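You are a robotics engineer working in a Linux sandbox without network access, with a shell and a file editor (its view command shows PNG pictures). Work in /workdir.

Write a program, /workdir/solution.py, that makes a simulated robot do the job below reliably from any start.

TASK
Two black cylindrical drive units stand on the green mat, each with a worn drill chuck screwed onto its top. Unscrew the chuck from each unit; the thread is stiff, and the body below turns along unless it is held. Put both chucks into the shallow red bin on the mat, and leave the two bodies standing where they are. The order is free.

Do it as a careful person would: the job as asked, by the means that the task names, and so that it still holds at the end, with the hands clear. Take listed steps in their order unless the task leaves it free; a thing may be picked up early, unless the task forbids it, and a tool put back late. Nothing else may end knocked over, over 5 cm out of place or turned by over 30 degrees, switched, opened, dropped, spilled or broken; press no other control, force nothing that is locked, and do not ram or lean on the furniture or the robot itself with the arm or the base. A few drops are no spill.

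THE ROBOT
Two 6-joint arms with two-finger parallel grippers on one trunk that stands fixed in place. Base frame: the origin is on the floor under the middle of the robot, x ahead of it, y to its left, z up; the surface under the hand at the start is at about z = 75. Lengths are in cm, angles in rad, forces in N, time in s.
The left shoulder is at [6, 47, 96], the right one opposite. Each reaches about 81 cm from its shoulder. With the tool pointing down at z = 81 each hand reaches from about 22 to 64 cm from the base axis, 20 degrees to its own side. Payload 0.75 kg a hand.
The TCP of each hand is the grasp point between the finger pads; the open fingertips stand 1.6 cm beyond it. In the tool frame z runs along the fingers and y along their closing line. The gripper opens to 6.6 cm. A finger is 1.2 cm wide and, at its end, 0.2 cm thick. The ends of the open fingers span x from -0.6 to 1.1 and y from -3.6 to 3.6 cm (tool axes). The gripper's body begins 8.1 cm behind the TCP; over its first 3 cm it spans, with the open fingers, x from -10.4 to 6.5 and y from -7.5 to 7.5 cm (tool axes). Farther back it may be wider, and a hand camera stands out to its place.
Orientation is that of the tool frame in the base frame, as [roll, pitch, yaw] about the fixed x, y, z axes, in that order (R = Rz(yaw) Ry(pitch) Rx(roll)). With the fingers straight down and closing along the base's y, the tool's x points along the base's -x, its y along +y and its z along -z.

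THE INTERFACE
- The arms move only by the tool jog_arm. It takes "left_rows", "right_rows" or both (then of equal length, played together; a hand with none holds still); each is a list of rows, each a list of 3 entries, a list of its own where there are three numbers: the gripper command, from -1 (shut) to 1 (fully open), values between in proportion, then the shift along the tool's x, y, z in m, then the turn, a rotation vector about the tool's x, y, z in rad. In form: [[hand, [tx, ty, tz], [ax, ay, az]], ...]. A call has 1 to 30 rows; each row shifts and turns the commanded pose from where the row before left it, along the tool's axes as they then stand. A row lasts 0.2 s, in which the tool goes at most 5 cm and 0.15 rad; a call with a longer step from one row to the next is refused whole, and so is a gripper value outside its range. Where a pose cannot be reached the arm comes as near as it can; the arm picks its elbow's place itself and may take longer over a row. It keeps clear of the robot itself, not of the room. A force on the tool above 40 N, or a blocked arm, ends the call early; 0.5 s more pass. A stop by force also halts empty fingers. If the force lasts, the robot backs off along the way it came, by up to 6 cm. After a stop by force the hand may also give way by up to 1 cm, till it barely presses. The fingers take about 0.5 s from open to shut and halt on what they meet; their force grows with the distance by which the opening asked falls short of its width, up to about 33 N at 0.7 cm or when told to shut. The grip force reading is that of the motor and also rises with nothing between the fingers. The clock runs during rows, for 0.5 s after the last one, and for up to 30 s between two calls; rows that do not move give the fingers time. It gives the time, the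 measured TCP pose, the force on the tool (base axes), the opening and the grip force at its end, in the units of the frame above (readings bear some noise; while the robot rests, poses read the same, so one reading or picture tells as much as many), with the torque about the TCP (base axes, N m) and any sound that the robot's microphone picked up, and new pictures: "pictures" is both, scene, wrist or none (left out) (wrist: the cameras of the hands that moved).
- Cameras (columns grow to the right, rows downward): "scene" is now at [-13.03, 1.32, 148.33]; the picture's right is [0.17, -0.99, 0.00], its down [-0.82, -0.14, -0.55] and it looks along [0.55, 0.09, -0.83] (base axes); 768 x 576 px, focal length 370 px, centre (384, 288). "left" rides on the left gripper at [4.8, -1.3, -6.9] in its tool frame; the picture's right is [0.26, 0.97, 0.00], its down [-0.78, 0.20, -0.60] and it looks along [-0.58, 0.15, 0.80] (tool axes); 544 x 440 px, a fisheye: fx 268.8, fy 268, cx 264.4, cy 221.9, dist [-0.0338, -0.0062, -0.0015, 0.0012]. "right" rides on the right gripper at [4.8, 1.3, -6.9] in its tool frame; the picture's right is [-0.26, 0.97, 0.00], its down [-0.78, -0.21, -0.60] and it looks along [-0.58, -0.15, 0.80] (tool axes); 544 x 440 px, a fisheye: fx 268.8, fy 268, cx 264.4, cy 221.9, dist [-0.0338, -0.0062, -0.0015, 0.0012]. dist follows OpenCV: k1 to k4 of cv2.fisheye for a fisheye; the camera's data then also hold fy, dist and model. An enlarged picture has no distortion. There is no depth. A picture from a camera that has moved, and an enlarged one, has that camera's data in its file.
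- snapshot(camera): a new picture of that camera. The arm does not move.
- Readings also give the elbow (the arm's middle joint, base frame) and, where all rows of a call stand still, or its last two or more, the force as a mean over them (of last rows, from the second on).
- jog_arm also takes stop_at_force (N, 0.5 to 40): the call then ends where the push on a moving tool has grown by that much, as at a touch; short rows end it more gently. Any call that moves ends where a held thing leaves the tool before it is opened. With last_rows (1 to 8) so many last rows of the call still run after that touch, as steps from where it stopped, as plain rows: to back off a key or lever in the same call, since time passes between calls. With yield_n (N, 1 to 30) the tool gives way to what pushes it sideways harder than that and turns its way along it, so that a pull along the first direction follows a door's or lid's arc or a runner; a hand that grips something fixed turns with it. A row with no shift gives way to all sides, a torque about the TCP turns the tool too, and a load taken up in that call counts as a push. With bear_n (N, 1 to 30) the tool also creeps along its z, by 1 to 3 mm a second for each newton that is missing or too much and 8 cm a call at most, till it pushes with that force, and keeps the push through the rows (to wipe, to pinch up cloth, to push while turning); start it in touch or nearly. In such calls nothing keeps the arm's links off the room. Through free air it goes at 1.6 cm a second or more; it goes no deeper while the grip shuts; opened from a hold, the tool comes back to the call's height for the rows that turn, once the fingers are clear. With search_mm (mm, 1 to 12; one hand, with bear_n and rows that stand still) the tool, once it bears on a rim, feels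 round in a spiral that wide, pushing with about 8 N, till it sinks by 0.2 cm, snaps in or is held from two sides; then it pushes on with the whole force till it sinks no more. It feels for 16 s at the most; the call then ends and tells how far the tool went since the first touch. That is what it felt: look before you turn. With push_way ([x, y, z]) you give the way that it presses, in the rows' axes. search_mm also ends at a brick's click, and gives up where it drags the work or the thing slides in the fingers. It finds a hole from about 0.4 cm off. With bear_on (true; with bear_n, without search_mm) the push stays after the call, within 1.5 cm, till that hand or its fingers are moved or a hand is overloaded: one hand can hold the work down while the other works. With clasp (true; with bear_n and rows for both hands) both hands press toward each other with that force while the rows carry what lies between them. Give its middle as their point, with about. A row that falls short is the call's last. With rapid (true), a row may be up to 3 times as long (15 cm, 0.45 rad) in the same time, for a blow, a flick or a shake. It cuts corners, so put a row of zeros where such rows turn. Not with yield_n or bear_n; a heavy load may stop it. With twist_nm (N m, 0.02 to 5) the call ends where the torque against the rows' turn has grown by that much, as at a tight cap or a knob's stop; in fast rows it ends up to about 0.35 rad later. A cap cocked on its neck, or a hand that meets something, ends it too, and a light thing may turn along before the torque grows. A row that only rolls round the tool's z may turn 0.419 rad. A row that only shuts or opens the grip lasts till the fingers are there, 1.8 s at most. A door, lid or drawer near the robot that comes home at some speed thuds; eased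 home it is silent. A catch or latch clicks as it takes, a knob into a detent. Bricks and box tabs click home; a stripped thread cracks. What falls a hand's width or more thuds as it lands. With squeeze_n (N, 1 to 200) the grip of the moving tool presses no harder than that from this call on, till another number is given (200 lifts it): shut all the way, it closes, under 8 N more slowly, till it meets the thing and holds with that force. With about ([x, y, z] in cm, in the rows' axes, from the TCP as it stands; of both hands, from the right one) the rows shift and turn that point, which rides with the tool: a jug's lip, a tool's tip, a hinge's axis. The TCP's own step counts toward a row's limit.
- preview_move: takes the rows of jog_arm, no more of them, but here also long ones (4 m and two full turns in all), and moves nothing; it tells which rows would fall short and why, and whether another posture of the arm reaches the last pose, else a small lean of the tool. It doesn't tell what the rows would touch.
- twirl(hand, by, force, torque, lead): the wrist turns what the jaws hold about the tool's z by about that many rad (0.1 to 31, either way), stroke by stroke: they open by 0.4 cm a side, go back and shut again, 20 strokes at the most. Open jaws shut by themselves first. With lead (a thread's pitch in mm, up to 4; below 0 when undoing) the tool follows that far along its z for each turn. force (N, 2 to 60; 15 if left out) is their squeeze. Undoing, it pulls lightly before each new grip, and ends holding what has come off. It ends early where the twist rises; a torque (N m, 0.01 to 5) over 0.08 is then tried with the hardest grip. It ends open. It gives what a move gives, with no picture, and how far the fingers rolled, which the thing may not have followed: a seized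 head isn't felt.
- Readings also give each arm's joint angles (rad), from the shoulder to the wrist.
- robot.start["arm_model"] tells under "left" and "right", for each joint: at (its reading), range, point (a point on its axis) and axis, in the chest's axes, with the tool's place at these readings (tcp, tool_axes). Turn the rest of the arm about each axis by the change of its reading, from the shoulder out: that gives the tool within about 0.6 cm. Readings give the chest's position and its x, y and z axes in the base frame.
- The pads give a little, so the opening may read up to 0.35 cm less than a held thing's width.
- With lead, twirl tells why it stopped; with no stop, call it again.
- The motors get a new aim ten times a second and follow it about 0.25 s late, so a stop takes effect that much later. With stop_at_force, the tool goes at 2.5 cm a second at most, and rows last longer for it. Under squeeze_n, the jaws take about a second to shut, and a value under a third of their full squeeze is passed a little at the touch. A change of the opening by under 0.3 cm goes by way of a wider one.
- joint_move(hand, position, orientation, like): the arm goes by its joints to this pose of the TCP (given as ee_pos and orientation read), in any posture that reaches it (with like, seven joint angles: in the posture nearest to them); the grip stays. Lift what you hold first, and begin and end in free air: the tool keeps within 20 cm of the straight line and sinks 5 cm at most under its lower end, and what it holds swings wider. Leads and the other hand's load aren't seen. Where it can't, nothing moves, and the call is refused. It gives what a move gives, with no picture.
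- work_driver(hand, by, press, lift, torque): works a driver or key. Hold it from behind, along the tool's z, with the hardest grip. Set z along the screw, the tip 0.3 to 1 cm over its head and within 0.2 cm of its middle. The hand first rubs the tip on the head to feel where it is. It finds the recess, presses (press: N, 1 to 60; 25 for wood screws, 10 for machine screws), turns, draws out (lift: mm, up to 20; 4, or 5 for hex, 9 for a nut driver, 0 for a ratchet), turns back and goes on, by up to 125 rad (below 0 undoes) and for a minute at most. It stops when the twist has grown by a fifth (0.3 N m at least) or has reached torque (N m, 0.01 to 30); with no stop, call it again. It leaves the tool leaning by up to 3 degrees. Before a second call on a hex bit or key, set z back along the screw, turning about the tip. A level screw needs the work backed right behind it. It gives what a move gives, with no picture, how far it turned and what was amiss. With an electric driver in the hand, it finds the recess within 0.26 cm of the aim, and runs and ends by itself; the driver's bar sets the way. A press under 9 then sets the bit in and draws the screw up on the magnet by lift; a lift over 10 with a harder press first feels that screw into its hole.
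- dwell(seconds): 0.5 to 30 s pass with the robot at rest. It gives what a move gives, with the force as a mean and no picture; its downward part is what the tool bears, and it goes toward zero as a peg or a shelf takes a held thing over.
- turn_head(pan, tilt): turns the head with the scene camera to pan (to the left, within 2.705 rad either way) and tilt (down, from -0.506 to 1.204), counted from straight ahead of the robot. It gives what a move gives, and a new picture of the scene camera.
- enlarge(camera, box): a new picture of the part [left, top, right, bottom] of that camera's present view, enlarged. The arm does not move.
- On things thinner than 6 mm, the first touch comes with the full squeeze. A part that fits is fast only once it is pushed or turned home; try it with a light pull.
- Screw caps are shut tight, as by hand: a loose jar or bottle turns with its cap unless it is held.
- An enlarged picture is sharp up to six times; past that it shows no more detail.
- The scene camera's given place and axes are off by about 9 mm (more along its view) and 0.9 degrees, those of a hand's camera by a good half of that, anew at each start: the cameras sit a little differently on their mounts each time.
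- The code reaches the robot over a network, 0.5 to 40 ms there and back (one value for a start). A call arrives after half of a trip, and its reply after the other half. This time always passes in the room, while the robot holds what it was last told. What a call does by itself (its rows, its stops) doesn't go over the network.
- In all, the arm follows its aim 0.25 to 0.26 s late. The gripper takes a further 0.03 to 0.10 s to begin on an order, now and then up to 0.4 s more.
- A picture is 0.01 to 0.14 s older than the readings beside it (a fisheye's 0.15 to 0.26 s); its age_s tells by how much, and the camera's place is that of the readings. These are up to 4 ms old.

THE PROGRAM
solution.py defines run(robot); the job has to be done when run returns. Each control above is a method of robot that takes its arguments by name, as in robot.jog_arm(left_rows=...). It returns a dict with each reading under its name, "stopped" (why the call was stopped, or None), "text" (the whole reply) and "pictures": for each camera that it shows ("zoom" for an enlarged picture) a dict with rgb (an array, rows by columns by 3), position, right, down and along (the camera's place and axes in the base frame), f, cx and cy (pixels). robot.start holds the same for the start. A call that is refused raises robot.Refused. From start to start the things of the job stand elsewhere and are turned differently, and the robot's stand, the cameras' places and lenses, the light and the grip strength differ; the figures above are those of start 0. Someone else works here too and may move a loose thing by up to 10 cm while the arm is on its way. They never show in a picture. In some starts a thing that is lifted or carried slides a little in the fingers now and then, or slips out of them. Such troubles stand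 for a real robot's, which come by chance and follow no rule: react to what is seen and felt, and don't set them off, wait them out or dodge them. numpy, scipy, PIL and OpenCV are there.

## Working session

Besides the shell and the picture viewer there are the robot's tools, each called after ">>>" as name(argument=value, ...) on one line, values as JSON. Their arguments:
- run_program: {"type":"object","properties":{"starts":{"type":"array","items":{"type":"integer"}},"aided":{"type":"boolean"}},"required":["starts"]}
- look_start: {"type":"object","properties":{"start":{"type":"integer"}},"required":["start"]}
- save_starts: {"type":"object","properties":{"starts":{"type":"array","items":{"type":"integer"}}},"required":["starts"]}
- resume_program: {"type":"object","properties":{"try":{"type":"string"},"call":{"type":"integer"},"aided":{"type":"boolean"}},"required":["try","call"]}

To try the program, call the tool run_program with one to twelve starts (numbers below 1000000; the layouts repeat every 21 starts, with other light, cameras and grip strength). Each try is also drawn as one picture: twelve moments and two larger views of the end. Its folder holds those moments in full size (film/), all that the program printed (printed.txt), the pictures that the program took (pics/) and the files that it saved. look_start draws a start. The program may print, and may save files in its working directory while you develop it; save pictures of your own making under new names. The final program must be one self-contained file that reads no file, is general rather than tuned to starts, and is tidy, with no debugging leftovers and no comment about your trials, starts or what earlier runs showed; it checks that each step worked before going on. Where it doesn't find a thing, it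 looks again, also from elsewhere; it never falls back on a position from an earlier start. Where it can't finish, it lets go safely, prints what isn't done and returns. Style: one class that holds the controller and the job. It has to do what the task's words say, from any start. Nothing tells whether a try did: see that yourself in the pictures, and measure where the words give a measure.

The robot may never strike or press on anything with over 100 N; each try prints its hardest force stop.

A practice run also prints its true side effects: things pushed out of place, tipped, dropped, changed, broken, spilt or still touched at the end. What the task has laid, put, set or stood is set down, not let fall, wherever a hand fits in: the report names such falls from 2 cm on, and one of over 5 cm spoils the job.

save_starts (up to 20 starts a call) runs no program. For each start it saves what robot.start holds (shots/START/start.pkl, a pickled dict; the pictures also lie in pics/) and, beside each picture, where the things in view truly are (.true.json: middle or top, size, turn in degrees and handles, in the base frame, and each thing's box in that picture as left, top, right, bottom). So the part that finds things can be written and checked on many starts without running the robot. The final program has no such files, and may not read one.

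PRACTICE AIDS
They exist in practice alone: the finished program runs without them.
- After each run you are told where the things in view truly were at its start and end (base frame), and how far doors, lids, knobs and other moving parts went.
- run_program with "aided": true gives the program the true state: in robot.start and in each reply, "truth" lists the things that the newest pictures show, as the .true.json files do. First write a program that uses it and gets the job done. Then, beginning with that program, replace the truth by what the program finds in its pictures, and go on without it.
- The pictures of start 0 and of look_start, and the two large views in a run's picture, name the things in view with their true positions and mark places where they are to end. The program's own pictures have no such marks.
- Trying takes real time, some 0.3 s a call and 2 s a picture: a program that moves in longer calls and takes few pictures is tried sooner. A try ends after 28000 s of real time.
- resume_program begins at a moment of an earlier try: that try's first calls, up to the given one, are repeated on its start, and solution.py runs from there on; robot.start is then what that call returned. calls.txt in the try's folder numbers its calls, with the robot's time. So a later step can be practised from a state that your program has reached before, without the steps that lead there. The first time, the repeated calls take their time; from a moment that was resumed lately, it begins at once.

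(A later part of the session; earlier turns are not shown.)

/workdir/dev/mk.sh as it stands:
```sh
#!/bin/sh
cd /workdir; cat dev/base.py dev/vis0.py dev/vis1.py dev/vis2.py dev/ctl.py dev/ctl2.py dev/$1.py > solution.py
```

>>> run_program(starts=[1], aided=true)

```text
start 1: the program ran to its end; ended at 62 s after 38 calls; force stops 0; side effects: none; picture: runs/017_start1/film.png
truly, at the start (base frame, cm): drive unit middle [52.1, -17.0, 78.6], turned -87.0 degrees; keyless chuck middle [52.1, -17.0, 85.5], turned -87.0 degrees; parts bin middle [34.1, 3.5, 77.2], turned 86.0 degrees; drive unit middle [61.3, -5.5, 78.6], turned 35.0 degrees; keyless chuck middle [61.3, -5.5, 85.5], turned 35.0 degrees
truly, at the end (base frame, cm): drive unit middle [52.2, -17.2, 78.6], turned -88.0 degrees; keyless chuck middle [52.2, -17.2, 85.5], turned -88.0 degrees; parts bin middle [34.1, 3.5, 77.2], turned 86.0 degrees; drive unit middle [61.3, -5.5, 78.6], turned 35.0 degrees; keyless chuck middle [61.3, -5.5, 85.5], turned 35.0 degrees
, 85.5] -87/0 p [34.1, 3.5, 77.2] 86/0 d [61.3, -5.5, 78.6] 35/0 k [61.3, -5.5, 85.5] 35/0
  glide 18 r t24 p [ 54.7 -17.9  88.1] miss [-0.12 -0.06  0.43] qmiss [  4 -11   5   2  13  -9] tau [-0.2 -1.5 -1.6] q [ 0.48  1.76 -1.27  0.33  1.53] w 4.17
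   truth 19 d [52.3, -16.9, 87.4] -90/4 k [51.8, -16.8, 94.3] -90/4 p [34.1, 3.5, 77.2] 86/0 d [61.3, -5.5, 78.6] 35/0 k [61.3, -5.5, 85.5] 35/0
  glide 20 r t27 p [ 54.6 -17.6  88.2] miss [-0.08  0.3   0.08] qmiss [ 5  0 -2 -1 -2  4] tau [-0.2 -1.9 -1.6] q [ 0.48  1.76 -1.27  0.33  1.54] w 4.17
   truth 22 d [52.2, -16.6, 87.5] -90/4 k [51.7, -16.6, 94.4] -90/4 p [34.1, 3.5, 77.2] 86/0 d [61.3, -5.5, 78.6] 35/0 k [61.3, -5.5, 85.5] 35/0
  glide 23 r t34 p [ 54.5 -18.   88. ] miss [-0.19 -0.08 -0.15] qmiss [ 3  0  5 -1  8  2] tau [ 0.1 -3.2 -2.8] q [ 0.48  1.76 -1.27  0.34  1.53] w 4.17
   truth 25 d [52.1, -16.9, 87.3] -90/4 k [51.6, -16.8, 94.2] -90/4 p [34.1, 3.5, 77.2] 86/0 d [61.3, -5.5, 78.6] 35/0 k [61.3, -5.5, 85.5] 35/0
  glide 26 r t41 p [ 54.7 -17.9  88.1] miss [ 0.05  0.09 -0.01] qmiss [ -4   0   0   7 -14  -7] tau [ 0.1 -2.6 -1.2] q [ 0.48  1.76 -1.26  0.32  1.52] w 4.16
   truth 28 d [52.1, -16.9, 87.0] -87/5 k [51.5, -16.8, 93.9] -87/5 p [34.1, 3.5, 77.2] 86/0 d [61.3, -5.5, 78.6] 35/0 k [61.3, -5.5, 85.5] 35/0
  glide 29 r t49 p [ 54.9 -18.1  88.3] miss [ 0.2  -0.18  0.18] qmiss [  0   0   0 -26   8  23] tau [-0.7 -1.6  0.4] q [ 0.48  1.76 -1.3   0.34  1.56] w 4.12
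   truth 31 d [52.2, -17.3, 86.6] -87/8 k [51.2, -17.2, 93.4] -87/8 p [34.1, 3.5, 77.2] 86/0 d [61.3, -5.5, 78.6] 35/0 k [61.3, -5.5, 85.5] 35/0
  glide 32 r t56 p [ 54.9 -18.1  80.9] miss [ 0.09 -0.22 -0.32] qmiss [ -9   5   1 -16 -14  10] tau [ 0.2 -2.6 -0.7] q [ 0.64  1.77 -1.78  0.3   2.06] w 4.12
  glide 33 r t58 p [ 55.4 -17.8  80.6] miss [0.55 0.02 0.93] qmiss [  0 -10  -9  -3  14   8] tau [ 0.7 -1.4 -0.2] q [ 0.66  1.75 -1.86  0.33  2.17] w 4.12
  glide 34 r t59 p [ 55.4 -18.   80.6] miss [-0.   -0.2  -0.15] qmiss [-5  0  0 12 -7  2] tau [-0.3  0.8  0.8] q [ 0.66  1.75 -1.85  0.33  2.17] w 4.12
   truth 35 d [52.2, -17.2, 78.6] -88/1 k [52.2, -17.1, 85.5] -88/1 p [34.1, 3.5, 77.2] 86/0 d [61.3, -5.5, 78.6] 35/0 k [61.3, -5.5, 85.5] 35/0
  glide 37 r t62 p [ 47.4 -19.7  88.1] miss [-0.09 -0.09 -0.25] qmiss [ 1  3  5 -9  3  5] tau [ 0.   0.2 -0.2] q [ 0.31  2.05 -1.56  0.37  1.9 ] w 6.6
   truth 38 d [52.2, -17.2, 78.6] -88/0 k [52.2, -17.2, 85.5] -88/0 p [34.1, 3.5, 77.2] 86/0 d [61.3, -5.5, 78.6] 35/0 k [61.3, -5.5, 85.5] 35/0
```

```bash
cd /workdir; cut -c1-220 runs/017_start1/printed.txt | head -50
```

```text
cal 0.7197820992331545
cal 0.633475782250488
plan right [ 52.1 -17.   75. ] alpha -20.0 clear 5.836781891812513 drag 0.0
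   fit 7 U foot [ 53.97 -19.22  74.71] moved [ 1.59 -2.2  -0.3 ] tilt [-2.2  0.1] score 0.48
   truth 7 d [52.1, -17.0, 78.6] -87/0 k [52.1, -17.0, 85.5] -87/0 p [34.1, 3.5, 77.2] 86/0 d [61.3, -5.5, 78.6] 35/0 k [61.3, -5.5, 85.5] 35/0
  glide 8 r t12 p [ 47.4 -20.4  86.4] miss [-0.11  0.17 -0.09] qmiss [  0   0  -1  10 -12 -11] tau [ 0.7 -0.2 -1. ] q [ 0.34  2.06 -1.63  0.34  1.96] w 6.59
   fit 9 U foot [ 54.83 -18.54  75.21] moved [0.79 0.57 0.5 ] tilt [-2.7 -0.7] score 0.43
   truth 9 d [52.1, -17.0, 78.6] -87/0 k [52.1, -17.0, 85.5] -87/0 p [34.1, 3.5, 77.2] 86/0 d [61.3, -5.5, 78.6] 35/0 k [61.3, -5.5, 85.5] 35/0
  glide 10 r t14 p [ 51.8 -19.6  82.3] miss [ 0.19 -0.32 -0.03] qmiss [ -5   1   3 -18   6  17] tau [0.2 0.3 0.5] q [ 0.53  1.92 -1.86  0.34  2.18] w 6.59
   fit 11 U foot [ 54.82 -18.    75.58] moved [-0.03  0.5   0.36] tilt [-2.9 -1. ] score 0.45
   truth 11 d [52.1, -17.0, 78.6] -87/0 k [52.1, -17.0, 85.5] -87/0 p [34.1, 3.5, 77.2] 86/0 d [61.3, -5.5, 78.6] 35/0 k [61.3, -5.5, 85.5] 35/0
  glide 12 r t17 p [ 54.9 -18.2  79.5] miss [ 0.06 -0.2  -0.15] qmiss [-4  2  0  7 -2 -1] tau [0.2 0.6 0. ] q [ 0.67  1.76 -1.84  0.31  2.15] w 6.59
  glide 13 r t18 p [ 54.8 -17.8  79.7] miss [-0.02  0.18 -0.01] qmiss [  5   2  -2 -10   7   4] tau [-0.5 -1.5 -0.7] q [ 0.67  1.76 -1.86  0.32  2.15] w 6.59
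   fit 14 U foot [ 54.93 -17.72  75.23] moved [ 0.    0.17 -0.36] tilt [-3.7 -1.8] score 0.23
off [0.2  0.03 0.28]
   truth 16 d [52.1, -17.0, 78.6] -87/0 k [52.1, -17.0, 85.5] -87/0 p [34.1, 3.5, 77.2] 86/0 d [61.3, -5.5, 78.6] 35/0 k [61.3, -5.5, 85.5] 35/0
  glide 18 r t24 p [ 54.7 -17.9  88.1] miss [-0.12 -0.06  0.43] qmiss [  4 -11   5   2  13  -9] tau [-0.2 -1.5 -1.6] q [ 0.48  1.76 -1.27  0.33  1.53] w 4.17
   truth 19 d [52.3, -16.9, 87.4] -90/4 k [51.8, -16.8, 94.3] -90/4 p [34.1, 3.5, 77.2] 86/0 d [61.3, -5.5, 78.6] 35/0 k [61.3, -5.5, 85.5] 35/0
  glide 20 r t27 p [ 54.6 -17.6  88.2] miss [-0.08  0.3   0.08] qmiss [ 5  0 -2 -1 -2  4] tau [-0.2 -1.9 -1.6] q [ 0.48  1.76 -1.27  0.33  1.54] w 4.17
   truth 22 d [52.2, -16.6, 87.5] -90/4 k [51.7, -16.6, 94.4] -90/4 p [34.1, 3.5, 77.2] 86/0 d [61.3, -5.5, 78.6] 35/0 k [61.3, -5.5, 85.5] 35/0
  glide 23 r t34 p [ 54.5 -18.   88. ] miss [-0.19 -0.08 -0.15] qmiss [ 3  0  5 -1  8  2] tau [ 0.1 -3.2 -2.8] q [ 0.48  1.76 -1.27  0.34  1.53] w 4.17
   truth 25 d [52.1, -16.9, 87.3] -90/4 k [51.6, -16.8, 94.2] -90/4 p [34.1, 3.5, 77.2] 86/0 d [61.3, -5.5, 78.6] 35/0 k [61.3, -5.5, 85.5] 35/0
  glide 26 r t41 p [ 54.7 -17.9  88.1] miss [ 0.05  0.09 -0.01] qmiss [ -4   0   0   7 -14  -7] tau [ 0.1 -2.6 -1.2] q [ 0.48  1.76 -1.26  0.32  1.52] w 4.16
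   truth 28 d [52.1, -16.9, 87.0] -87/5 k [51.5, -16.8, 93.9] -87/5 p [34.1, 3.5, 77.2] 86/0 d [61.3, -5.5, 78.6] 35/0 k [61.3, -5.5, 85.5] 35/0
  glide 29 r t49 p [ 54.9 -18.1  88.3] miss [ 0.2  -0.18  0.18] qmiss [  0   0   0 -26   8  23] tau [-0.7 -1.6  0.4] q [ 0.48  1.76 -1.3   0.34  1.56] w 4.12
   truth 31 d [52.2, -17.3, 86.6] -87/8 k [51.2, -17.2, 93.4] -87/8 p [34.1, 3.5, 77.2] 86/0 d [61.3, -5.5, 78.6] 35/0 k [61.3, -5.5, 85.5] 35/0
  glide 32 r t56 p [ 54.9 -18.1  80.9] miss [ 0.09 -0.22 -0.32] qmiss [ -9   5   1 -16 -14  10] tau [ 0.2 -2.6 -0.7] q [ 0.64  1.77 -1.78  0.3   2.06] w 4.12
  glide 33 r t58 p [ 55.4 -17.8  80.6] miss [0.55 0.02 0.93] qmiss [  0 -10  -9  -3  14   8] tau [ 0.7 -1.4 -0.2] q [ 0.66  1.75 -1.86  0.33  2.17] w 4.12
  glide 34 r t59 p [ 55.4 -18.   80.6] miss [-0.   -0.2  -0.15] qmiss [-5  0  0 12 -7  2] tau [-0.3  0.8  0.8] q [ 0.66  1.75 -1.85  0.33  2.17] w 4.12
   truth 35 d [52.2, -17.2, 78.6] -88/1 k [52.2, -17.1, 85.5] -88/1 p [34.1, 3.5, 77.2] 86/0 d [61.3, -5.5, 78.6] 35/0 k [61.3, -5.5, 85.5] 35/0
  glide 37 r t62 p [ 47.4 -19.7  88.1] miss [-0.09 -0.09 -0.25] qmiss [ 1  3  5 -9  3  5] tau [ 0.   0.2 -0.2] q [ 0.31  2.05 -1.56  0.37  1.9 ] w 6.6
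   truth 38 d [52.2, -17.2, 78.6] -88/0 k [52.2, -17.2, 85.5] -88/0 p [34.1, 3.5, 77.2] 86/0 d [61.3, -5.5, 78.6] 35/0 k [61.3, -5.5, 85.5] 35/0
```

```bash
cd /workdir && ls && ls src dev runs | head -100 && wc -l src/*
```

```text
__pycache__
dev
pics
runs
shots
solution.py
src
start0
dev:
base.py
ctl.py
ctl2.py
e1.py
e10.py
e2.py
e3.py
e4.py
e5.py
e6.py
e7.py
e8.py
e9.py
grid.py
kin0.py
lay.py
m.py
mk.sh
mounts.npy
prof.py
t_finger.py
t_finger2.py
t_force.py
t_lay.py
t_unit.py
vis0.py
vis1.py
vis2.py

runs:
002_start1
004_start0
005_start0
006_start0
007_start1
008_start0
008_start2
009_start0
010_start0
011_start0
012_start0
013_start0
014_start0
015_start0
016_start0
017_start1

src:
a_kin.py
b_vis.py
c_plan.py
d_ctl.py
mk.sh
x1.py
z_dbg.py
  120 src/a_kin.py
  185 src/b_vis.py
   40 src/c_plan.py
  117 src/d_ctl.py
    4 src/mk.sh
   43 src/x1.py
   58 src/z_dbg.py
  567 total
```

```bash
cd /workdir && cat src/a_kin.py src/b_vis.py
```

```text
"""Unscrew the chucks from two drive units, lay them in the red bin and leave the bodies in their places.

Lengths are in cm, angles in rad.  The foot of a part is the point of its axis that would lie on the
mat if it were part of a standing unit.
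"""
import cv2
import numpy as np
from scipy.spatial.transform import Rotation

# ---------------------------------------------------------------- geometry

UP = np.array([0., 0., 1.])
MAT = 75.


def norm(v):
    return np.linalg.norm(v, axis=-1)


def unit(v):
    return v / (norm(v)[..., None] + 1e-12)


def turn(vector):
    return Rotation.from_rotvec(vector).as_matrix()


def turn_vector(matrix):
    return Rotation.from_matrix(matrix).as_rotvec()


def about_y(a):
    c, s = np.cos(a), np.sin(a)
    return np.array([[c, 0, s], [0, 1., 0], [-s, 0, c]])


def about_z(a):
    c, s = np.cos(a), np.sin(a)
    return np.array([[c, -s, 0], [s, c, 0], [0, 0, 1.]])


def leaning(axis):
    """The shortest turn that takes the vertical to this axis."""
    return turn(unit(np.cross(UP, axis)) * np.arccos(np.clip(axis[2], -1, 1)))


def pointing(heading, pitch):
    """Tool axes with the fingers toward heading, pitched down, and a level closing line."""
    return about_z(heading) @ about_y(np.pi / 2 + pitch)


def heading_of(v):
    return np.arctan2(v[1], v[0])


def between(start, end, step=2., angle=.1):
    """Evenly spaced poses on the straight way from start to end, without the first."""
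    (p, R), (P, Q) = start, end
    v = turn_vector(R.T @ Q)
    n = int(max(norm(P - p) / step, norm(v) / angle)) + 1
    return [(p + (P - p) * k / n, R @ turn(v * k / n)) for k in range(1, n + 1)]


# ---------------------------------------------------------------- the arms

OTHER = {'left': 'right', 'right': 'left'}
SHOULDER = {'left': np.array([6., 47., 96.]), 'right': np.array([6., -47., 96.])}
JOINT_SIGN = {'left': np.array([-1., 1, 1, -1, 1, -1]), 'right': np.ones(6)}
UPPER_ARM, BEND, FOREARM, HAND = np.hypot(5.955, 30), np.arctan2(5.955, 30), 30., 19.97
JOINT_MIN = np.array([-3., -1.8, .04, -3., -1.8, -3.])
JOINT_MAX = np.array([3., 1.2, 3.05, 3., 2.15, 3.])
STIFFNESS = np.array([100., 155., 230., 23., 37., 12.])         # N m / rad
FRICTION_BACK = np.array([-.5, -3.9, -2.1, -.28, -.28, -.13])    # N m at which a joint starts to move
FRICTION_ON = np.array([.5, 2.3, 2.1, .28, .28, .13])


def links(hand, q):
    """Elbow, wrist, TCP and tool axes at these joint angles."""
    waist = about_z(q[0])
    elbow = SHOULDER[hand] + (waist @ about_y(q[1] + BEND))[:, 2] * UPPER_ARM
    fore = waist @ about_y(q[1] + q[2])
    wrist = elbow + fore[:, 2] * FOREARM
    R = fore @ about_z(q[3]) @ about_y(q[4]) @ about_z(q[5])
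    return elbow, wrist, wrist + HAND * R[:, 2], R


def forward(hand, q):
    return links(hand, q)[2:]


def jacobian(hand, q, link):
    """Metres per rad that the wrist (link 1) or the TCP (link 2) moves with each joint."""
    return np.array([links(hand, q + d)[link] - links(hand, q)[link] for d in np.eye(6) * 1e-5]) * 1e3


def postures(hand, p, R):
    """The joint angles of both wrist postures for a pose, whatever their limits."""
    w = p - HAND * R[:, 2] - SHOULDER[hand]
    c = (w @ w - UPPER_ARM ** 2 - FOREARM ** 2) / (2 * UPPER_ARM * FOREARM)
    if abs(c) > 1:
        return []
    bend, waist = np.arccos(c), heading_of(w)
    upper = np.arctan2(norm(w[:2]), w[2]) - np.arctan2(FOREARM * np.sin(bend), UPPER_ARM + FOREARM * c)
    M = (about_z(waist) @ about_y(upper + bend)).T @ R
    return [np.array([waist, upper - BEND, bend + BEND, np.arctan2(s * M[1, 2], s * M[0, 2]),
                      s * np.arccos(np.clip(M[2, 2], -1, 1)), np.arctan2(s * M[2, 1], -s * M[2, 0])]) for s in (1, -1)]


def joint_path(hand, poses, q):
    """The joint angles that follow these poses on from q, or None if one is out of reach."""
    path = []
    for pose in poses:
        found = postures(hand, *pose)
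        if not found:
            return None
        q = min(found, key=lambda option: np.abs(option - q).sum())
        path.append(q)


# ---------------------------------------------------------------- pictures

def camera_axes(picture):
    return np.array([picture['right'], picture['down'], picture['along']])


def lens(picture, v):
    """Pixels of points given in the camera's frame."""
    if 'dist' not in picture:
        return [picture['cx'], picture['cy']] + picture['f'] * v[..., :2] / v[..., 2:]
    r = np.hypot(v[..., 0], v[..., 1]) + 1e-9
    t, k = np.arctan2(r, v[..., 2]), picture['dist']
    d = t * np.polyval([*k[::-1], 1], t * t) / r
    return np.stack([picture['cx'] + picture['f'] * d * v[..., 0], picture['cy'] + picture['fy'] * d * v[..., 1]], -1)


def project(picture, points):
    return lens(picture, (points - np.asarray(picture['position'])) @ camera_axes(picture).T)


def sample(image, at):
    flat = at.reshape(at.shape[0], -1, 2).astype(np.float32)
    return cv2.remap(image, flat, None, cv2.INTER_LINEAR).reshape(at.shape[:-1] + image.shape[2:])


def edge_maps(rgb, blur, hidden):
    """Direction of the edges, with and without sign, scaled by the strongest edge nearby."""
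    image = cv2.GaussianBlur(np.log(rgb.astype(np.float32) + 15), (0, 0), blur)
    gx, gy = cv2.Sobel(image, -1, 1, 0) * (blur / 8), cv2.Sobel(image, -1, 0, 1) * (blur / 8)
    xx, yy, xy = (gx * gx).mean(2), (gy * gy).mean(2), (gx * gy).mean(2)
    size = 2 * int(1.5 * blur + .5) + 1
    peak = cv2.dilate(xx + yy, np.ones((size, size), np.uint8)) + .03 ** 2
    maps = np.dstack([(xx - yy) / peak, 2 * xy / peak, gx.mean(2) / np.sqrt(peak), gy.mean(2) / np.sqrt(peak)])
    maps[hidden] = 0
    return maps.astype(np.float32)


def edge_match(maps, at, normal, polarity):
    m, nx, ny = sample(maps, at), normal[..., 0], normal[..., 1]
    plain = m[..., 0] * (nx * nx - ny * ny) + m[..., 1] * 2 * nx * ny
    signed = (m[..., 2] * nx + m[..., 3] * ny) * polarity
    return np.where(polarity == 0, plain, signed * np.abs(signed))


def fit(picture, place, outline, spread, blurs, tries=4000, seeds=40):
    """The parameters that lay a model's outline on the picture's edges, and how well it lies there.

    place(x, points) gives model points in the camera's frame for each row of x.  outline(x) gives
    the edge points, their tangents, the sign of each edge and some points that must look dark.
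    """
    spread = np.asarray(spread, float)
    hidden = picture.get('hidden', np.zeros(picture['rgb'].shape[:2], bool))
    shown = (~hidden).astype(np.float32)
    bright = np.clip((cv2.GaussianBlur(picture['rgb'].astype(np.float32).mean(2), (0, 0), 1.5) - 90) / 60, 0, 1) * shown
    x = np.random.default_rng(0).normal(size=(tries, len(spread))) * spread
    x[0] = 0
    points, tangents, polarity, dark = outline(x[0])

    def contour(x):
        at = lens(picture, place(x, points))
        way = unit(lens(picture, place(x, points + .05 * tangents)) - at)
        return at, way[..., ::-1] * [1, -1]

    def score(x):
        at, normal = contour(x)
        s = edge_match(maps, at, normal, polarity).mean(1) / np.maximum(sample(shown, at).mean(1), .7)
        if len(dark):
            s -= .6 * sample(bright, lens(picture, place(x, dark))).mean(1)
        return s - .005 * ((x / spread) ** 2).sum(1)

    for level, blur in enumerate(blurs):
        maps = edge_maps(picture['rgb'], blur, hidden)
        if level == 0:
            scores = np.concatenate([score(part) for part in np.array_split(x, 1 + tries // 1500)])
        x = x[np.argsort(-scores)[:600]]
        marks, keep = lens(picture, place(x, points[::10])), [0]
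        for i in range(1, len(x)):
            if len(keep) < max(seeds >> level, 2) and np.abs(marks[keep] - marks[i]).mean((1, 2)).min() > .6 * blur:
                keep.append(i)
        x = x[keep]
        if level:
            points, tangents, polarity, dark = outline(x[0])
        steps = np.linspace(-2.5, 2.5, 15) * blur
        for _ in range(4):
            at, normal = contour(x)
            across = normal[:, :, None]
            match = edge_match(maps, at[:, :, None] + steps[:, None] * across, across, polarity[:, None]).clip(0)
            pull = (match * np.exp(-.5 * (steps / (2.5 * blur)) ** 2)) ** 6
            miss = (pull * steps).sum(2) / (pull.sum(2) + 1e-12)
            weight = match.max(2) / (1 + (miss / blur) ** 2) / blur ** 2
            J = np.stack([((lens(picture, place(x + d, points)) - at) * normal).sum(2) * 100
                          for d in np.diag(spread) / 100], 2)
            JW = (J * weight[..., None]).transpose(0, 2, 1)
            x = x + spread * np.linalg.solve(JW @ J + np.eye(len(spread)),
                                             JW @ miss[..., None] - (x / spread)[..., None])[..., 0]
        scores = score(x)
    return x[np.argmax(scores)], scores.max()


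def fit_mount(picture, place, axes, width):
    """A hand camera's true place and axes in the tool frame, from the fingers that it sees."""
    points, tangents = [], []
    for side in (1, -1):
        for p, q, n in (((1.56, 1.72, -1.9), (.86, .235, 1.6), 14), ((.86, -.05, 1.6), (-.08, -.05, 1.6), 8),
                        ((-.08, -.05, 1.6), (-1.87, .435, -3.4), 16)):
            p, q = (np.add(v, [0, width / 2, 0]) * [1, side, 1] for v in (p, q))
            points += list(np.linspace(p, q, n + 2)[1:-1])
            tangents += [side * unit(q - p)] * n
    model = np.array(points), np.array(tangents), -np.ones(len(points)), []
    x, score = fit(picture, lambda x, at: (at - place - x[:, None, :3]) @ (axes @ turn(x[:, 3:])).transpose(0, 2, 1),
                   lambda x: model, [.5] * 3 + [.006] * 3, (5, 3, 1.5, 1), tries=1500, seeds=16)
    return place + x[:3], axes @ turn(x[3:]), score


def finger_mask(picture, place, axes, width):
    mask = np.zeros(picture['rgb'].shape[:2], np.uint8)
    corners = np.array([(.9, .25, 1.65), (.9, -.1, 1.65), (-.1, -.1, 1.65), (-.1, .25, 1.65), (2.1, 2.9, -4.2),
                        (3.1, 3.1, -5.4), (3.1, .6, -5.4), (-2.6, .6, -5.4), (-2.6, 3.1, -5.4), (-2, .8, -7), (2.2, .8, -7)])
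    for side in (1, -1):
        v = (corners + [0, width / 2, 0]) * [1, side, 1]
        edges = np.linspace(v[:, None], v[None], 5).reshape(-1, 3)
        cv2.fillConvexPoly(mask, cv2.convexHull(lens(picture, (edges - place) @ axes.T).astype(np.int32)), 1)
    return cv2.dilate(mask, np.ones((5, 5), np.uint8)) > 0


# Profiles of the parts: height, radius, and the edge that shows there going upward
# (1 dark to bright, -1 bright to dark, 0 either, None no edge).
BODY = [(1.8, 2.29, None), (5.05, 2.29, None), (5.15, 2.2, 1), (7.15, 1.5, 0)]
CHUCK = [(7.3, 2.04, 0), (9.2, 2.05, 0), (11.9, 2.08, None), (12., 1.88, 1), (13.1, .9, 0)]
UNIT = BODY[:-1] + [(7.15, 1.5, -1), (7.3, 2.04, -1)] + CHUCK[1:]


def solid_outline(shape, out, up):
    """The outline of a round part for an eye at (out, 0, up) in the part's own frame."""
    h, r = np.array([ring[:2] for ring in shape]).T
    edges = []
    for i in range(len(h) - 1):
        c = (r[i] + (r[i + 1] - r[i]) / (h[i + 1] - h[i]) * (up - h[i])) / out
        if abs(c) < 1 and h[i + 1] - h[i] > .5:
            for a in (np.arccos(c), -np.arccos(c)):
                p, q = (np.array([r[k] * np.cos(a), r[k] * np.sin(a), h[k]]) for k in (i, i + 1))
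                edges += [(at, unit(q - p), 0) for at in np.linspace(p, q, int((h[i + 1] - h[i]) * 3) + 3)[1:-1]]
    for z, radius, sign in shape:
        if sign is not None:
            edges += [([radius * np.cos(a), radius * np.sin(a), z], [-np.sin(a), np.cos(a), 0], sign)
                      for a in np.linspace(-np.pi, np.pi, int(radius * 16), endpoint=False)]
    points, tangents, polarity = (np.array(column) for column in zip(*edges))
    dark = np.array([[np.interp(z, h, r) * np.cos(a), np.interp(z, h, r) * np.sin(a), z]
                     for z in (2.5, 3.5, 4.5, 8, 10, 11) if h[0] < z < h[-1] for a in (-.9, -.45, 0, .45, .9)])

    def visible(at):
        way = at[:, None] + np.geomspace(.3, 14, 24)[:, None] * unit([out, 0, up] - at)[:, None]
        return (norm(way[..., :2]) > np.interp(way[..., 2], h, r, -1, -1) - .05).all(1)

    seen = visible(points)
    return points[seen], tangents[seen], polarity[seen], dark[visible(dark)]


def facing(foot, axis, eye):
    """A part's frame with x toward the eye, and how far out and up the eye is in it."""
    up = ((eye - foot) * axis).sum(-1, keepdims=True)
    out = eye - foot - up * axis
    return np.stack([unit(out), np.cross(axis, unit(out)), axis], -2), norm(out), up[..., 0]


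def fit_solid(picture, shape, foot, axis, spread, tilt, **options):
    """Foot, axis and score of a round part expected within spread (cm) and tilt of this place."""
    eye, axes = np.asarray(picture['position']), camera_axes(picture)
    middle = (shape[0][0] + shape[-1][0]) / 2
    across = facing(foot, axis, eye)[0][:2]

    def pose(x):
        tilted = unit(axis + x[..., 3:] @ across)
        return foot + x[..., :3] + middle * (axis - tilted), tilted

    def place(x, points):
        feet, tilted = pose(x)
        return points @ (facing(feet, tilted, eye)[0] @ axes.T) + ((feet - eye) @ axes.T)[:, None]

    scale = picture['f'] / norm(foot + middle * axis - eye)
    x, score = fit(picture, place, lambda x: solid_outline(shape, *facing(*pose(x), eye)[1:]),
                   np.r_[np.broadcast_to(spread, 3), tilt, tilt], [max(b * scale, .9) for b in (.35, .2, .11, .06)], **options)
    return *pose(x), score
```

```bash
cd /workdir && cat src/c_plan.py src/d_ctl.py src/z_dbg.py src/x1.py src/mk.sh
```

```text
# ---------------------------------------------------------------- room for the hand

def block(x, y, z):
    return np.stack(np.meshgrid(*(np.linspace(a, b, int((b - a) / 2.2) + 2) for a, b in (x, y, z))), -1).reshape(-1, 3)


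HAND_POINTS = np.vstack([
    block((-3, 3), (-7.5, 7.5), (-10, -7.2)),           # rail
    block((3.5, 6.5), (-2.6, 2.6), (-8, -6.5)),         # camera
    block((-11, -3), (-2.3, 2.3), (-13.3, -9.4)),       # bracket
    block((-3, 3), (-3.5, 3.5), (-22, -10)),            # wrist
    *(np.linspace([tip, side * 3.4, 1.6], [root, side * wide, -5], 5)
      for side in (1, -1) for tip, root in ((0, -2.9), (1, 2.9)) for wide in (3.8, 6.4))])
BIN_HALF = np.array([10., 7., 2.25])


def gaps(points, tray, things):
    """How far each point is from the bin and from the things on the mat."""
    d = np.abs((points - tray['at'] - BIN_HALF * UP) @ about_z(tray['yaw'])) - BIN_HALF
    gap = norm(d.clip(0)) + np.minimum(d.max(-1), 0)
    for thing in things:
        low, high = thing['shape'][0][0], thing['shape'][-1][0] + .5
        along = ((points - thing['foot']) @ thing['axis']).clip(low - 1.8, high - 2.)
        gap = np.minimum(gap, norm(points - thing['foot'] - along[..., None] * thing['axis']) - 2.6)
    return gap


def arm_points(hand, q):
    elbow, wrist, p, R = links(hand, q)
    return np.vstack([HAND_POINTS @ R.T + p, np.linspace(wrist, elbow, 8) - 3.5 * UP])


def strain(path):
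    """Above zero where a joint path nears a limit, a straight elbow or a straight wrist."""
    if path is None:
        return np.inf
    return max((JOINT_MIN + .1 - path).max(), (path - JOINT_MAX + .03).max(), .85 - path[:, 2].min(),
               .28 - np.abs(path[:, 4]).min(), np.abs(np.diff(path, axis=0)).max(initial=0) - 1.)


class Trouble(Exception):
    """A step did not work."""


class Job:
    def __init__(self, robot):
        self.robot, self.state = robot, robot.start
        self.command = {hand: self.pose(hand) for hand in OTHER}
        self.opening = {hand: 1. for hand in OTHER}
        self.load = {hand: 0. for hand in OTHER}
        self.mount = {}

    # ------------------------------------------------------------ readings

    def call(self, name, **arguments):
        reply = getattr(self.robot, name)(**arguments)
        if 'left_ee_pos' in reply:
            self.state = reply
        return reply

    def pose(self, hand):
        return np.array(self.state[hand + '_ee_pos']), Rotation.from_euler('xyz', self.state[hand + '_orientation']).as_matrix()

    def joints(self, hand):
        return np.delete(self.state[hand + '_joint angles'], 2) * JOINT_SIGN[hand]

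    def width(self, hand):
        return self.state[hand + '_grip_width']

    # ------------------------------------------------------------ moving

    def play(self, hand, poses, **options):
        """Command these poses, one a row or slower.  Returns why it was stopped, if it was."""
        rows, at = [], self.command[hand]
        for pose in poses:
            for p, R in between(at, pose, 4.8, .145):
                rows.append([self.opening[hand], (at[1].T @ (p - at[0]) / 100).tolist(), turn_vector(at[1].T @ R).tolist()])
                at = p, R
        for first in range(0, len(rows), 30):
            reply = self.call('jog_arm', **{hand + '_rows': rows[first:first + 30]}, **options)
            if reply['stopped'] or 'now the measured' in reply['text']:
                self.command[hand] = self.pose(hand)
                return reply['stopped'] or 'blocked'
        self.command[hand] = at
        return None

    def glide(self, hand, path, load=None, **options):
        """Follow joint angles, each joint led by its friction, and end with the joints at ease."""
        q = self.joints(hand)
        load = self.load[hand] if load is None else load
        at_wrist = jacobian(hand, q, 1)
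        lead = -at_wrist @ (self.state[hand + '_ft_force'] + load * UP) / STIFFNESS
        ease = joint_path(hand, [self.command[hand]], q)[0] - q - lead
        ease += (jacobian(hand, q, 2) - at_wrist) @ UP * (load - self.load[hand]) / STIFFNESS
        self.load[hand] = load
        back, on = (np.array([FRICTION_BACK, FRICTION_ON]) + np.outer([-.03, .2], [0, 1, 0, 0, 0, 0]) * load) / STIFFNESS
        poses = []
        for goal in path:
            d, q = 10 * (goal - q), goal
            lead = np.where(d > 0, np.maximum(lead, np.minimum(on, lead + d)), np.minimum(lead, np.maximum(back, lead + d)))
            poses.append(forward(hand, q + ease + lead))
        return self.play(hand, poses + poses[-1:] * 2 + [forward(hand, q + ease)], **options)

    def follow(self, hand, *stations, step=2., **options):
        """Go through these poses in straight lines."""
        stations = [self.pose(hand), *stations]
        poses = [pose for a, b in zip(stations, stations[1:]) for pose in between(a, b, step)]
        path = joint_path(hand, poses, self.joints(hand))
        if path is None or (path < JOINT_MIN).any() or (path > JOINT_MAX).any():
            raise Trouble('a pose is out of reach')
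        return self.glide(hand, path, **options)

    def goto(self, hand, *stations, within=.25, **options):
        """Like follow, and then correct till the hand is at the last pose."""
        for _ in range(4):
            stopped = self.follow(hand, *stations, **options)
            (p, R), (P, Q) = self.pose(hand), stations[-1]
            miss = max(norm(P - p), 12 * norm(turn_vector(R.T @ Q)))
            if miss < within:
                return
            if stopped:
                ahead = np.argmin([norm(station[0] - p) for station in stations])
                stations = stations[ahead:]
            else:
                stations = stations[-1:]
        if miss > within + 1:
            raise Trouble(f'the {hand} hand does not get to its pose')

    def travel(self, hand, q):
        """Change posture in free air."""
        p, R = forward(hand, q)
        reply = self.call('joint_move', hand=hand, position=p.tolist(), orientation=Rotation.from_matrix(R).as_euler('xyz').tolist(),
                          like=np.insert(q * JOINT_SIGN[hand], 2, 0).tolist())
        self.command[hand] = self.pose(hand) if reply['stopped'] else (p, R)

    def grip(self, hand, opening):
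        self.opening[hand] = opening
        self.play(hand, [self.command[hand]])

    # ------------------------------------------------------------ hand cameras

    def calibrate(self, hand, picture):
        p, R = self.pose(hand)
        *self.mount[hand], score = fit_mount(picture, R.T @ (picture['position'] - p), camera_axes(picture) @ R, self.width(hand))
        return score

    def hand_picture(self, hand):
        picture = dict(self.call('snapshot', camera=hand)['pictures'][hand])
        (p, R), (place, axes) = self.pose(hand), self.mount[hand]
        picture['position'] = p + R @ place
        picture['right'], picture['down'], picture['along'] = axes @ R.T
        picture['hidden'] = finger_mask(picture, place, axes, self.width(hand))
        return picture

    def look(self, hand, shape, foot, axis, spread, tilt):
        return fit_solid(self.hand_picture(hand), shape, foot, axis, spread, tilt)



# ======== development only
import pickle, time
np.set_printoptions(precision=2, suppress=True, linewidth=200)
def crop(pic, shape, foot, axis, size=300):
    F, out, up = facing(foot, axis, np.asarray(pic['position'])); P, T, pol, _ = solid_outline(shape, out, up)
    u = project(pic, P @ F + foot)
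    c = (u.min(0) + u.max(0)) / 2; r = (u.max(0) - u.min(0)).max() * .7; k = size / 2 / r
    M = np.array([[k, 0, size / 2 - k * c[0]], [0, k, size / 2 - k * c[1]]])
    im = cv2.warpAffine((255 * (pic['rgb'][:, :, ::-1] / 255.) ** .7).astype(np.uint8), M, (size, size), flags=cv2.INTER_CUBIC)
    for v, q in zip(u @ M[:, :2].T + M[:, 2], pol): cv2.circle(im, tuple(int(round(t)) for t in v), 1, [(0, 255, 255), (0, 0, 255), (255, 100, 0)][int(q)], -1)
    return im
_fit_solid = fit_solid
def fit_solid(picture, shape, foot, axis, spread, tilt, **k):
    f, a, s = _fit_solid(picture, shape, foot, axis, spread, tilt, **k); d = Dbg.me
    if d is None: return f, a, s
    n = len(d.log) - 1; name = 'U' if shape is UNIT else 'B' if shape is BODY else 'C'
    im = crop(picture, shape, f, a); cv2.putText(im, '%d %s %.2f' % (n, name, s), (3, 14), 0, .5, (0, 255, 0), 1); cv2.imwrite('fit%03d%s.jpg' % (n, name), im)
    d.fits.append((n, {k: v for k, v in picture.items() if k not in ('rgb', 'hidden')}, dict(d.mount), name, foot, axis, spread, tilt, f, a, s))
    mid = (shape[0][0] + shape[-1][0]) / 2
    print('   fit', n, name, 'foot', f, 'moved', f + mid * a - foot - mid * axis, 'tilt', np.degrees(a[:2]).round(1), 'score %.2f' % s)
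    return f, a, s
class Dbg(Job):
    me = None; verbose = True
    def __init__(self, robot):
        Dbg.me = self; self.log = []; self.fits = []; self.truth = []; self.take('start', None, robot.start); super().__init__(robot)
    def take(self, name, args, r):
        if r.get('truth'): self.truth = r['truth']
        pics = {}
        for c, p in (r.get('pictures') or {}).items():
            fn = 'p%03d_%s.png' % (len(self.log), c); cv2.imwrite(fn, p['rgb'][:, :, ::-1], [cv2.IMWRITE_PNG_COMPRESSION, 1]); pics[c] = {k: v for k, v in p.items() if k != 'rgb'}; pics[c]['file'] = fn
            if c == 'scene': self.scene_pic = p
        self.log.append((name, args, {**r, 'pictures': pics}))
        std = ('left_', 'right_', 'chest', 'head', 'clock', 'left joints', 'right joints', 'pictures', 'stops so far', 'taken')
        ex = [l for l in r['text'].split('\n') if not l.startswith(std)]
        if ex and name not in ('start', 'enlarge'): print('   >>', len(self.log) - 1, name, ' | '.join(ex)[:400])
    def call(self, name, **k):
        r = super().call(name, **k); self.take(name, k, r); return r
    def save(self): pickle.dump(self.log, open('log.pkl', 'wb')); pickle.dump(self.fits, open('fits.pkl', 'wb'))
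    def glide(self, hand, path, *a, **k):
        r = super().glide(hand, path, *a, **k); p, R = self.pose(hand); P, Q = forward(hand, path[-1]); q = self.joints(hand)
        if self.verbose: print('  glide', len(self.log) - 1, hand[0], 't%.0f' % self.state['clock'], 'p', p.round(1), 'miss', p - P, 'qmiss', ((q - path[-1]) * 1000).round().astype(int), 'tau', (-jacobian(hand, q, 1) @ self.state[hand + '_ft_force'])[:3].round(1), 'q', q[1:].round(2), 'w', self.width(hand))
        return r
    def tr(self, snap=True, near=None):
        if snap: self.call('snapshot', camera='scene')
        print('   truth', len(self.log) - 1, *['%s %s %d/%d' % (t['name'][0], t['centre'], t['yaw'], t['tilt']) for t in self.truth if t['name'] != 'parts tray' and t['centre'][2] < 112 and t['centre'][0] < 90 and (near is None or norm(np.array(t['centre'][:2]) - near[:2]) < 7.5)])
    def zoom(self, P, half):
        pic = self.scene_pic; u = project(pic, np.array(P, float)); r = half * pic['f'] / norm(np.array(P) - pic['position'])
        return self.call('enlarge', camera='scene', box=[int(max(0, u[0] - r * 4 / 3)), int(max(0, u[1] - r)), int(min(768, u[0] + r * 4 / 3)), int(min(576, u[1] + r))])
    def true_scene(self):
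        self.call('snapshot', camera='scene'); T = self.truth
        b = [t for t in T if t['name'] == 'parts bin' and t['centre'][2] < 80 and t['centre'][0] < 70][0]
        return dict(at=np.r_[b['centre'][:2], MAT], yaw=np.radians(b['yaw'])), [dict(shape=UNIT, foot=np.r_[t['centre'][:2], MAT], axis=UP) for t in T if t['name'] == 'drive unit']
def run(robot):
    x = Dbg(robot)
    try: experiment(x)
    finally: x.save()
def park(x,h):
    x.travel(h,np.array([.1*(1 if h=='right' else -1),-.35,1.7,0,1.5,0]))
def experiment(x):
    for h in OTHER: print('cal',x.calibrate(h,x.robot.start['pictures'][h]))
    for h in OTHER: park(x,h)
    x.call('turn_head',pan=0.,tilt=.8)
    tray,things=x.true_scene(); best=None; ph=np.radians(45)
    for i,t in enumerate(things):
        for h in OTHER:
            d=t['foot']-SHOULDER[h]; r=norm(d[:2])
            for al in np.radians(np.arange(-60,61,5)):
                R=pointing(heading_of(d)+al,ph); p=t['foot']+4*UP; out=unit(d*[1,1,0])*max(0,r-58)
                st=[(p-12*R[:,2]+4*UP,R),(p-5*R[:,2],R),(p,R),(p-out,R),(p-out+9*UP,R)]
                for q in postures(h,*st[0]):
                    path=joint_path(h,[z for a,b in zip(st,st[1:]) for z in between(a,b,3)],q)
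                    if strain(path)>0: continue
                    c=min(gaps(arm_points(h,k),tray,things[:i]+things[i+1:]).min() for k in path)
                    c=min(c,gaps(t['foot']-out+2*UP,tray,things[:i]+things[i+1:])-3)
                    s=min(c,2)-.1*max(r,58)-.3*abs(al)-.1*abs(q[3])
                    if best is None or s>best[0]: best=s,c,h,t,al,q,heading_of(d)+al,out
    s,c,h,t,al,q,az,out=best; print('plan',h,t['foot'],'alpha',np.degrees(al),'clear',c,'drag',norm(out))
    f,a=t['foot'],UP
    def goal(back,up=0):
        R=leaning(a)@pointing(az,ph); return f+(3.9+up)*a-back*R[:,2]-.3*R[:,0],R
    x.travel(h,q); x.call('dwell',seconds=.5)
    f,a,s=x.look(h,UNIT,f,a,2.5,.06); x.tr(False)
    for back,up,sp in ((9,1.5,.9),(4.5,0,.6)):
        x.goto(h,goal(back,up),within=.5); f,a,s=x.look(h,UNIT,f,a,sp,.025); x.tr(False)
        if s<.15: print('LOST'); x.tr(); return
    x.goto(h,goal(0),step=1); f,a,s=x.look(h,UNIT,f,a,.4,.02); print('off',x.pose(h)[1].T@(goal(0)[0]-x.pose(h)[0]))
    x.grip(h,-1); x.tr(); p,R=x.pose(h); x.zoom(t['foot']+7*UP,13)
    if norm(out)>.1: x.goto(h,(p-out,R),load=2.5,step=1,within=.6); x.tr()
    p0=p; p=p-out
    x.goto(h,(p+8*UP,R),load=4.8,step=1,within=.6); x.tr()
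    q=x.joints(h); sg=1 if h=='left' else -1
    for k in range(4):
        x.glide(h,np.linspace(q,q+[.06*sg,0,0,0,0,0],4)[1:].tolist()+np.linspace(q+[.06*sg,0,0,0,0,0],q,4)[1:].tolist() and np.vstack([np.linspace(q,q+[.1*sg,0,0,0,0,0],5)[1:],np.linspace(q+[.1*sg,0,0,0,0,0],q,5)[1:]])); x.call('dwell',seconds=4); x.tr()
        if x.width(h)<3: print('DROPPED'); x.zoom(t['foot']+7*UP,20); return
    x.goto(h,(p+1.5*UP,R),(p0+1.5*UP,R),step=1,within=.6)
    for k in range(5):
        z=x.pose(h)[0][2]; x.follow(h,(np.r_[p0[:2],z-1.2],R),step=.6)
        if z-x.pose(h)[0][2]<.7: break
    x.glide(h,[x.joints(h)],load=0); x.tr(); x.grip(h,1); x.goto(h,(p0-10*R[:,2]+2*UP,R),within=1); x.tr()
#!/bin/sh
cd /workdir/src
if [ "$1" = final ]; then cat [a-h]_*.py y_run.py > ../solution.py; else cat [a-h]_*.py z_dbg.py $1.py > ../solution.py; fi
python3 -m py_compile ../solution.py
```

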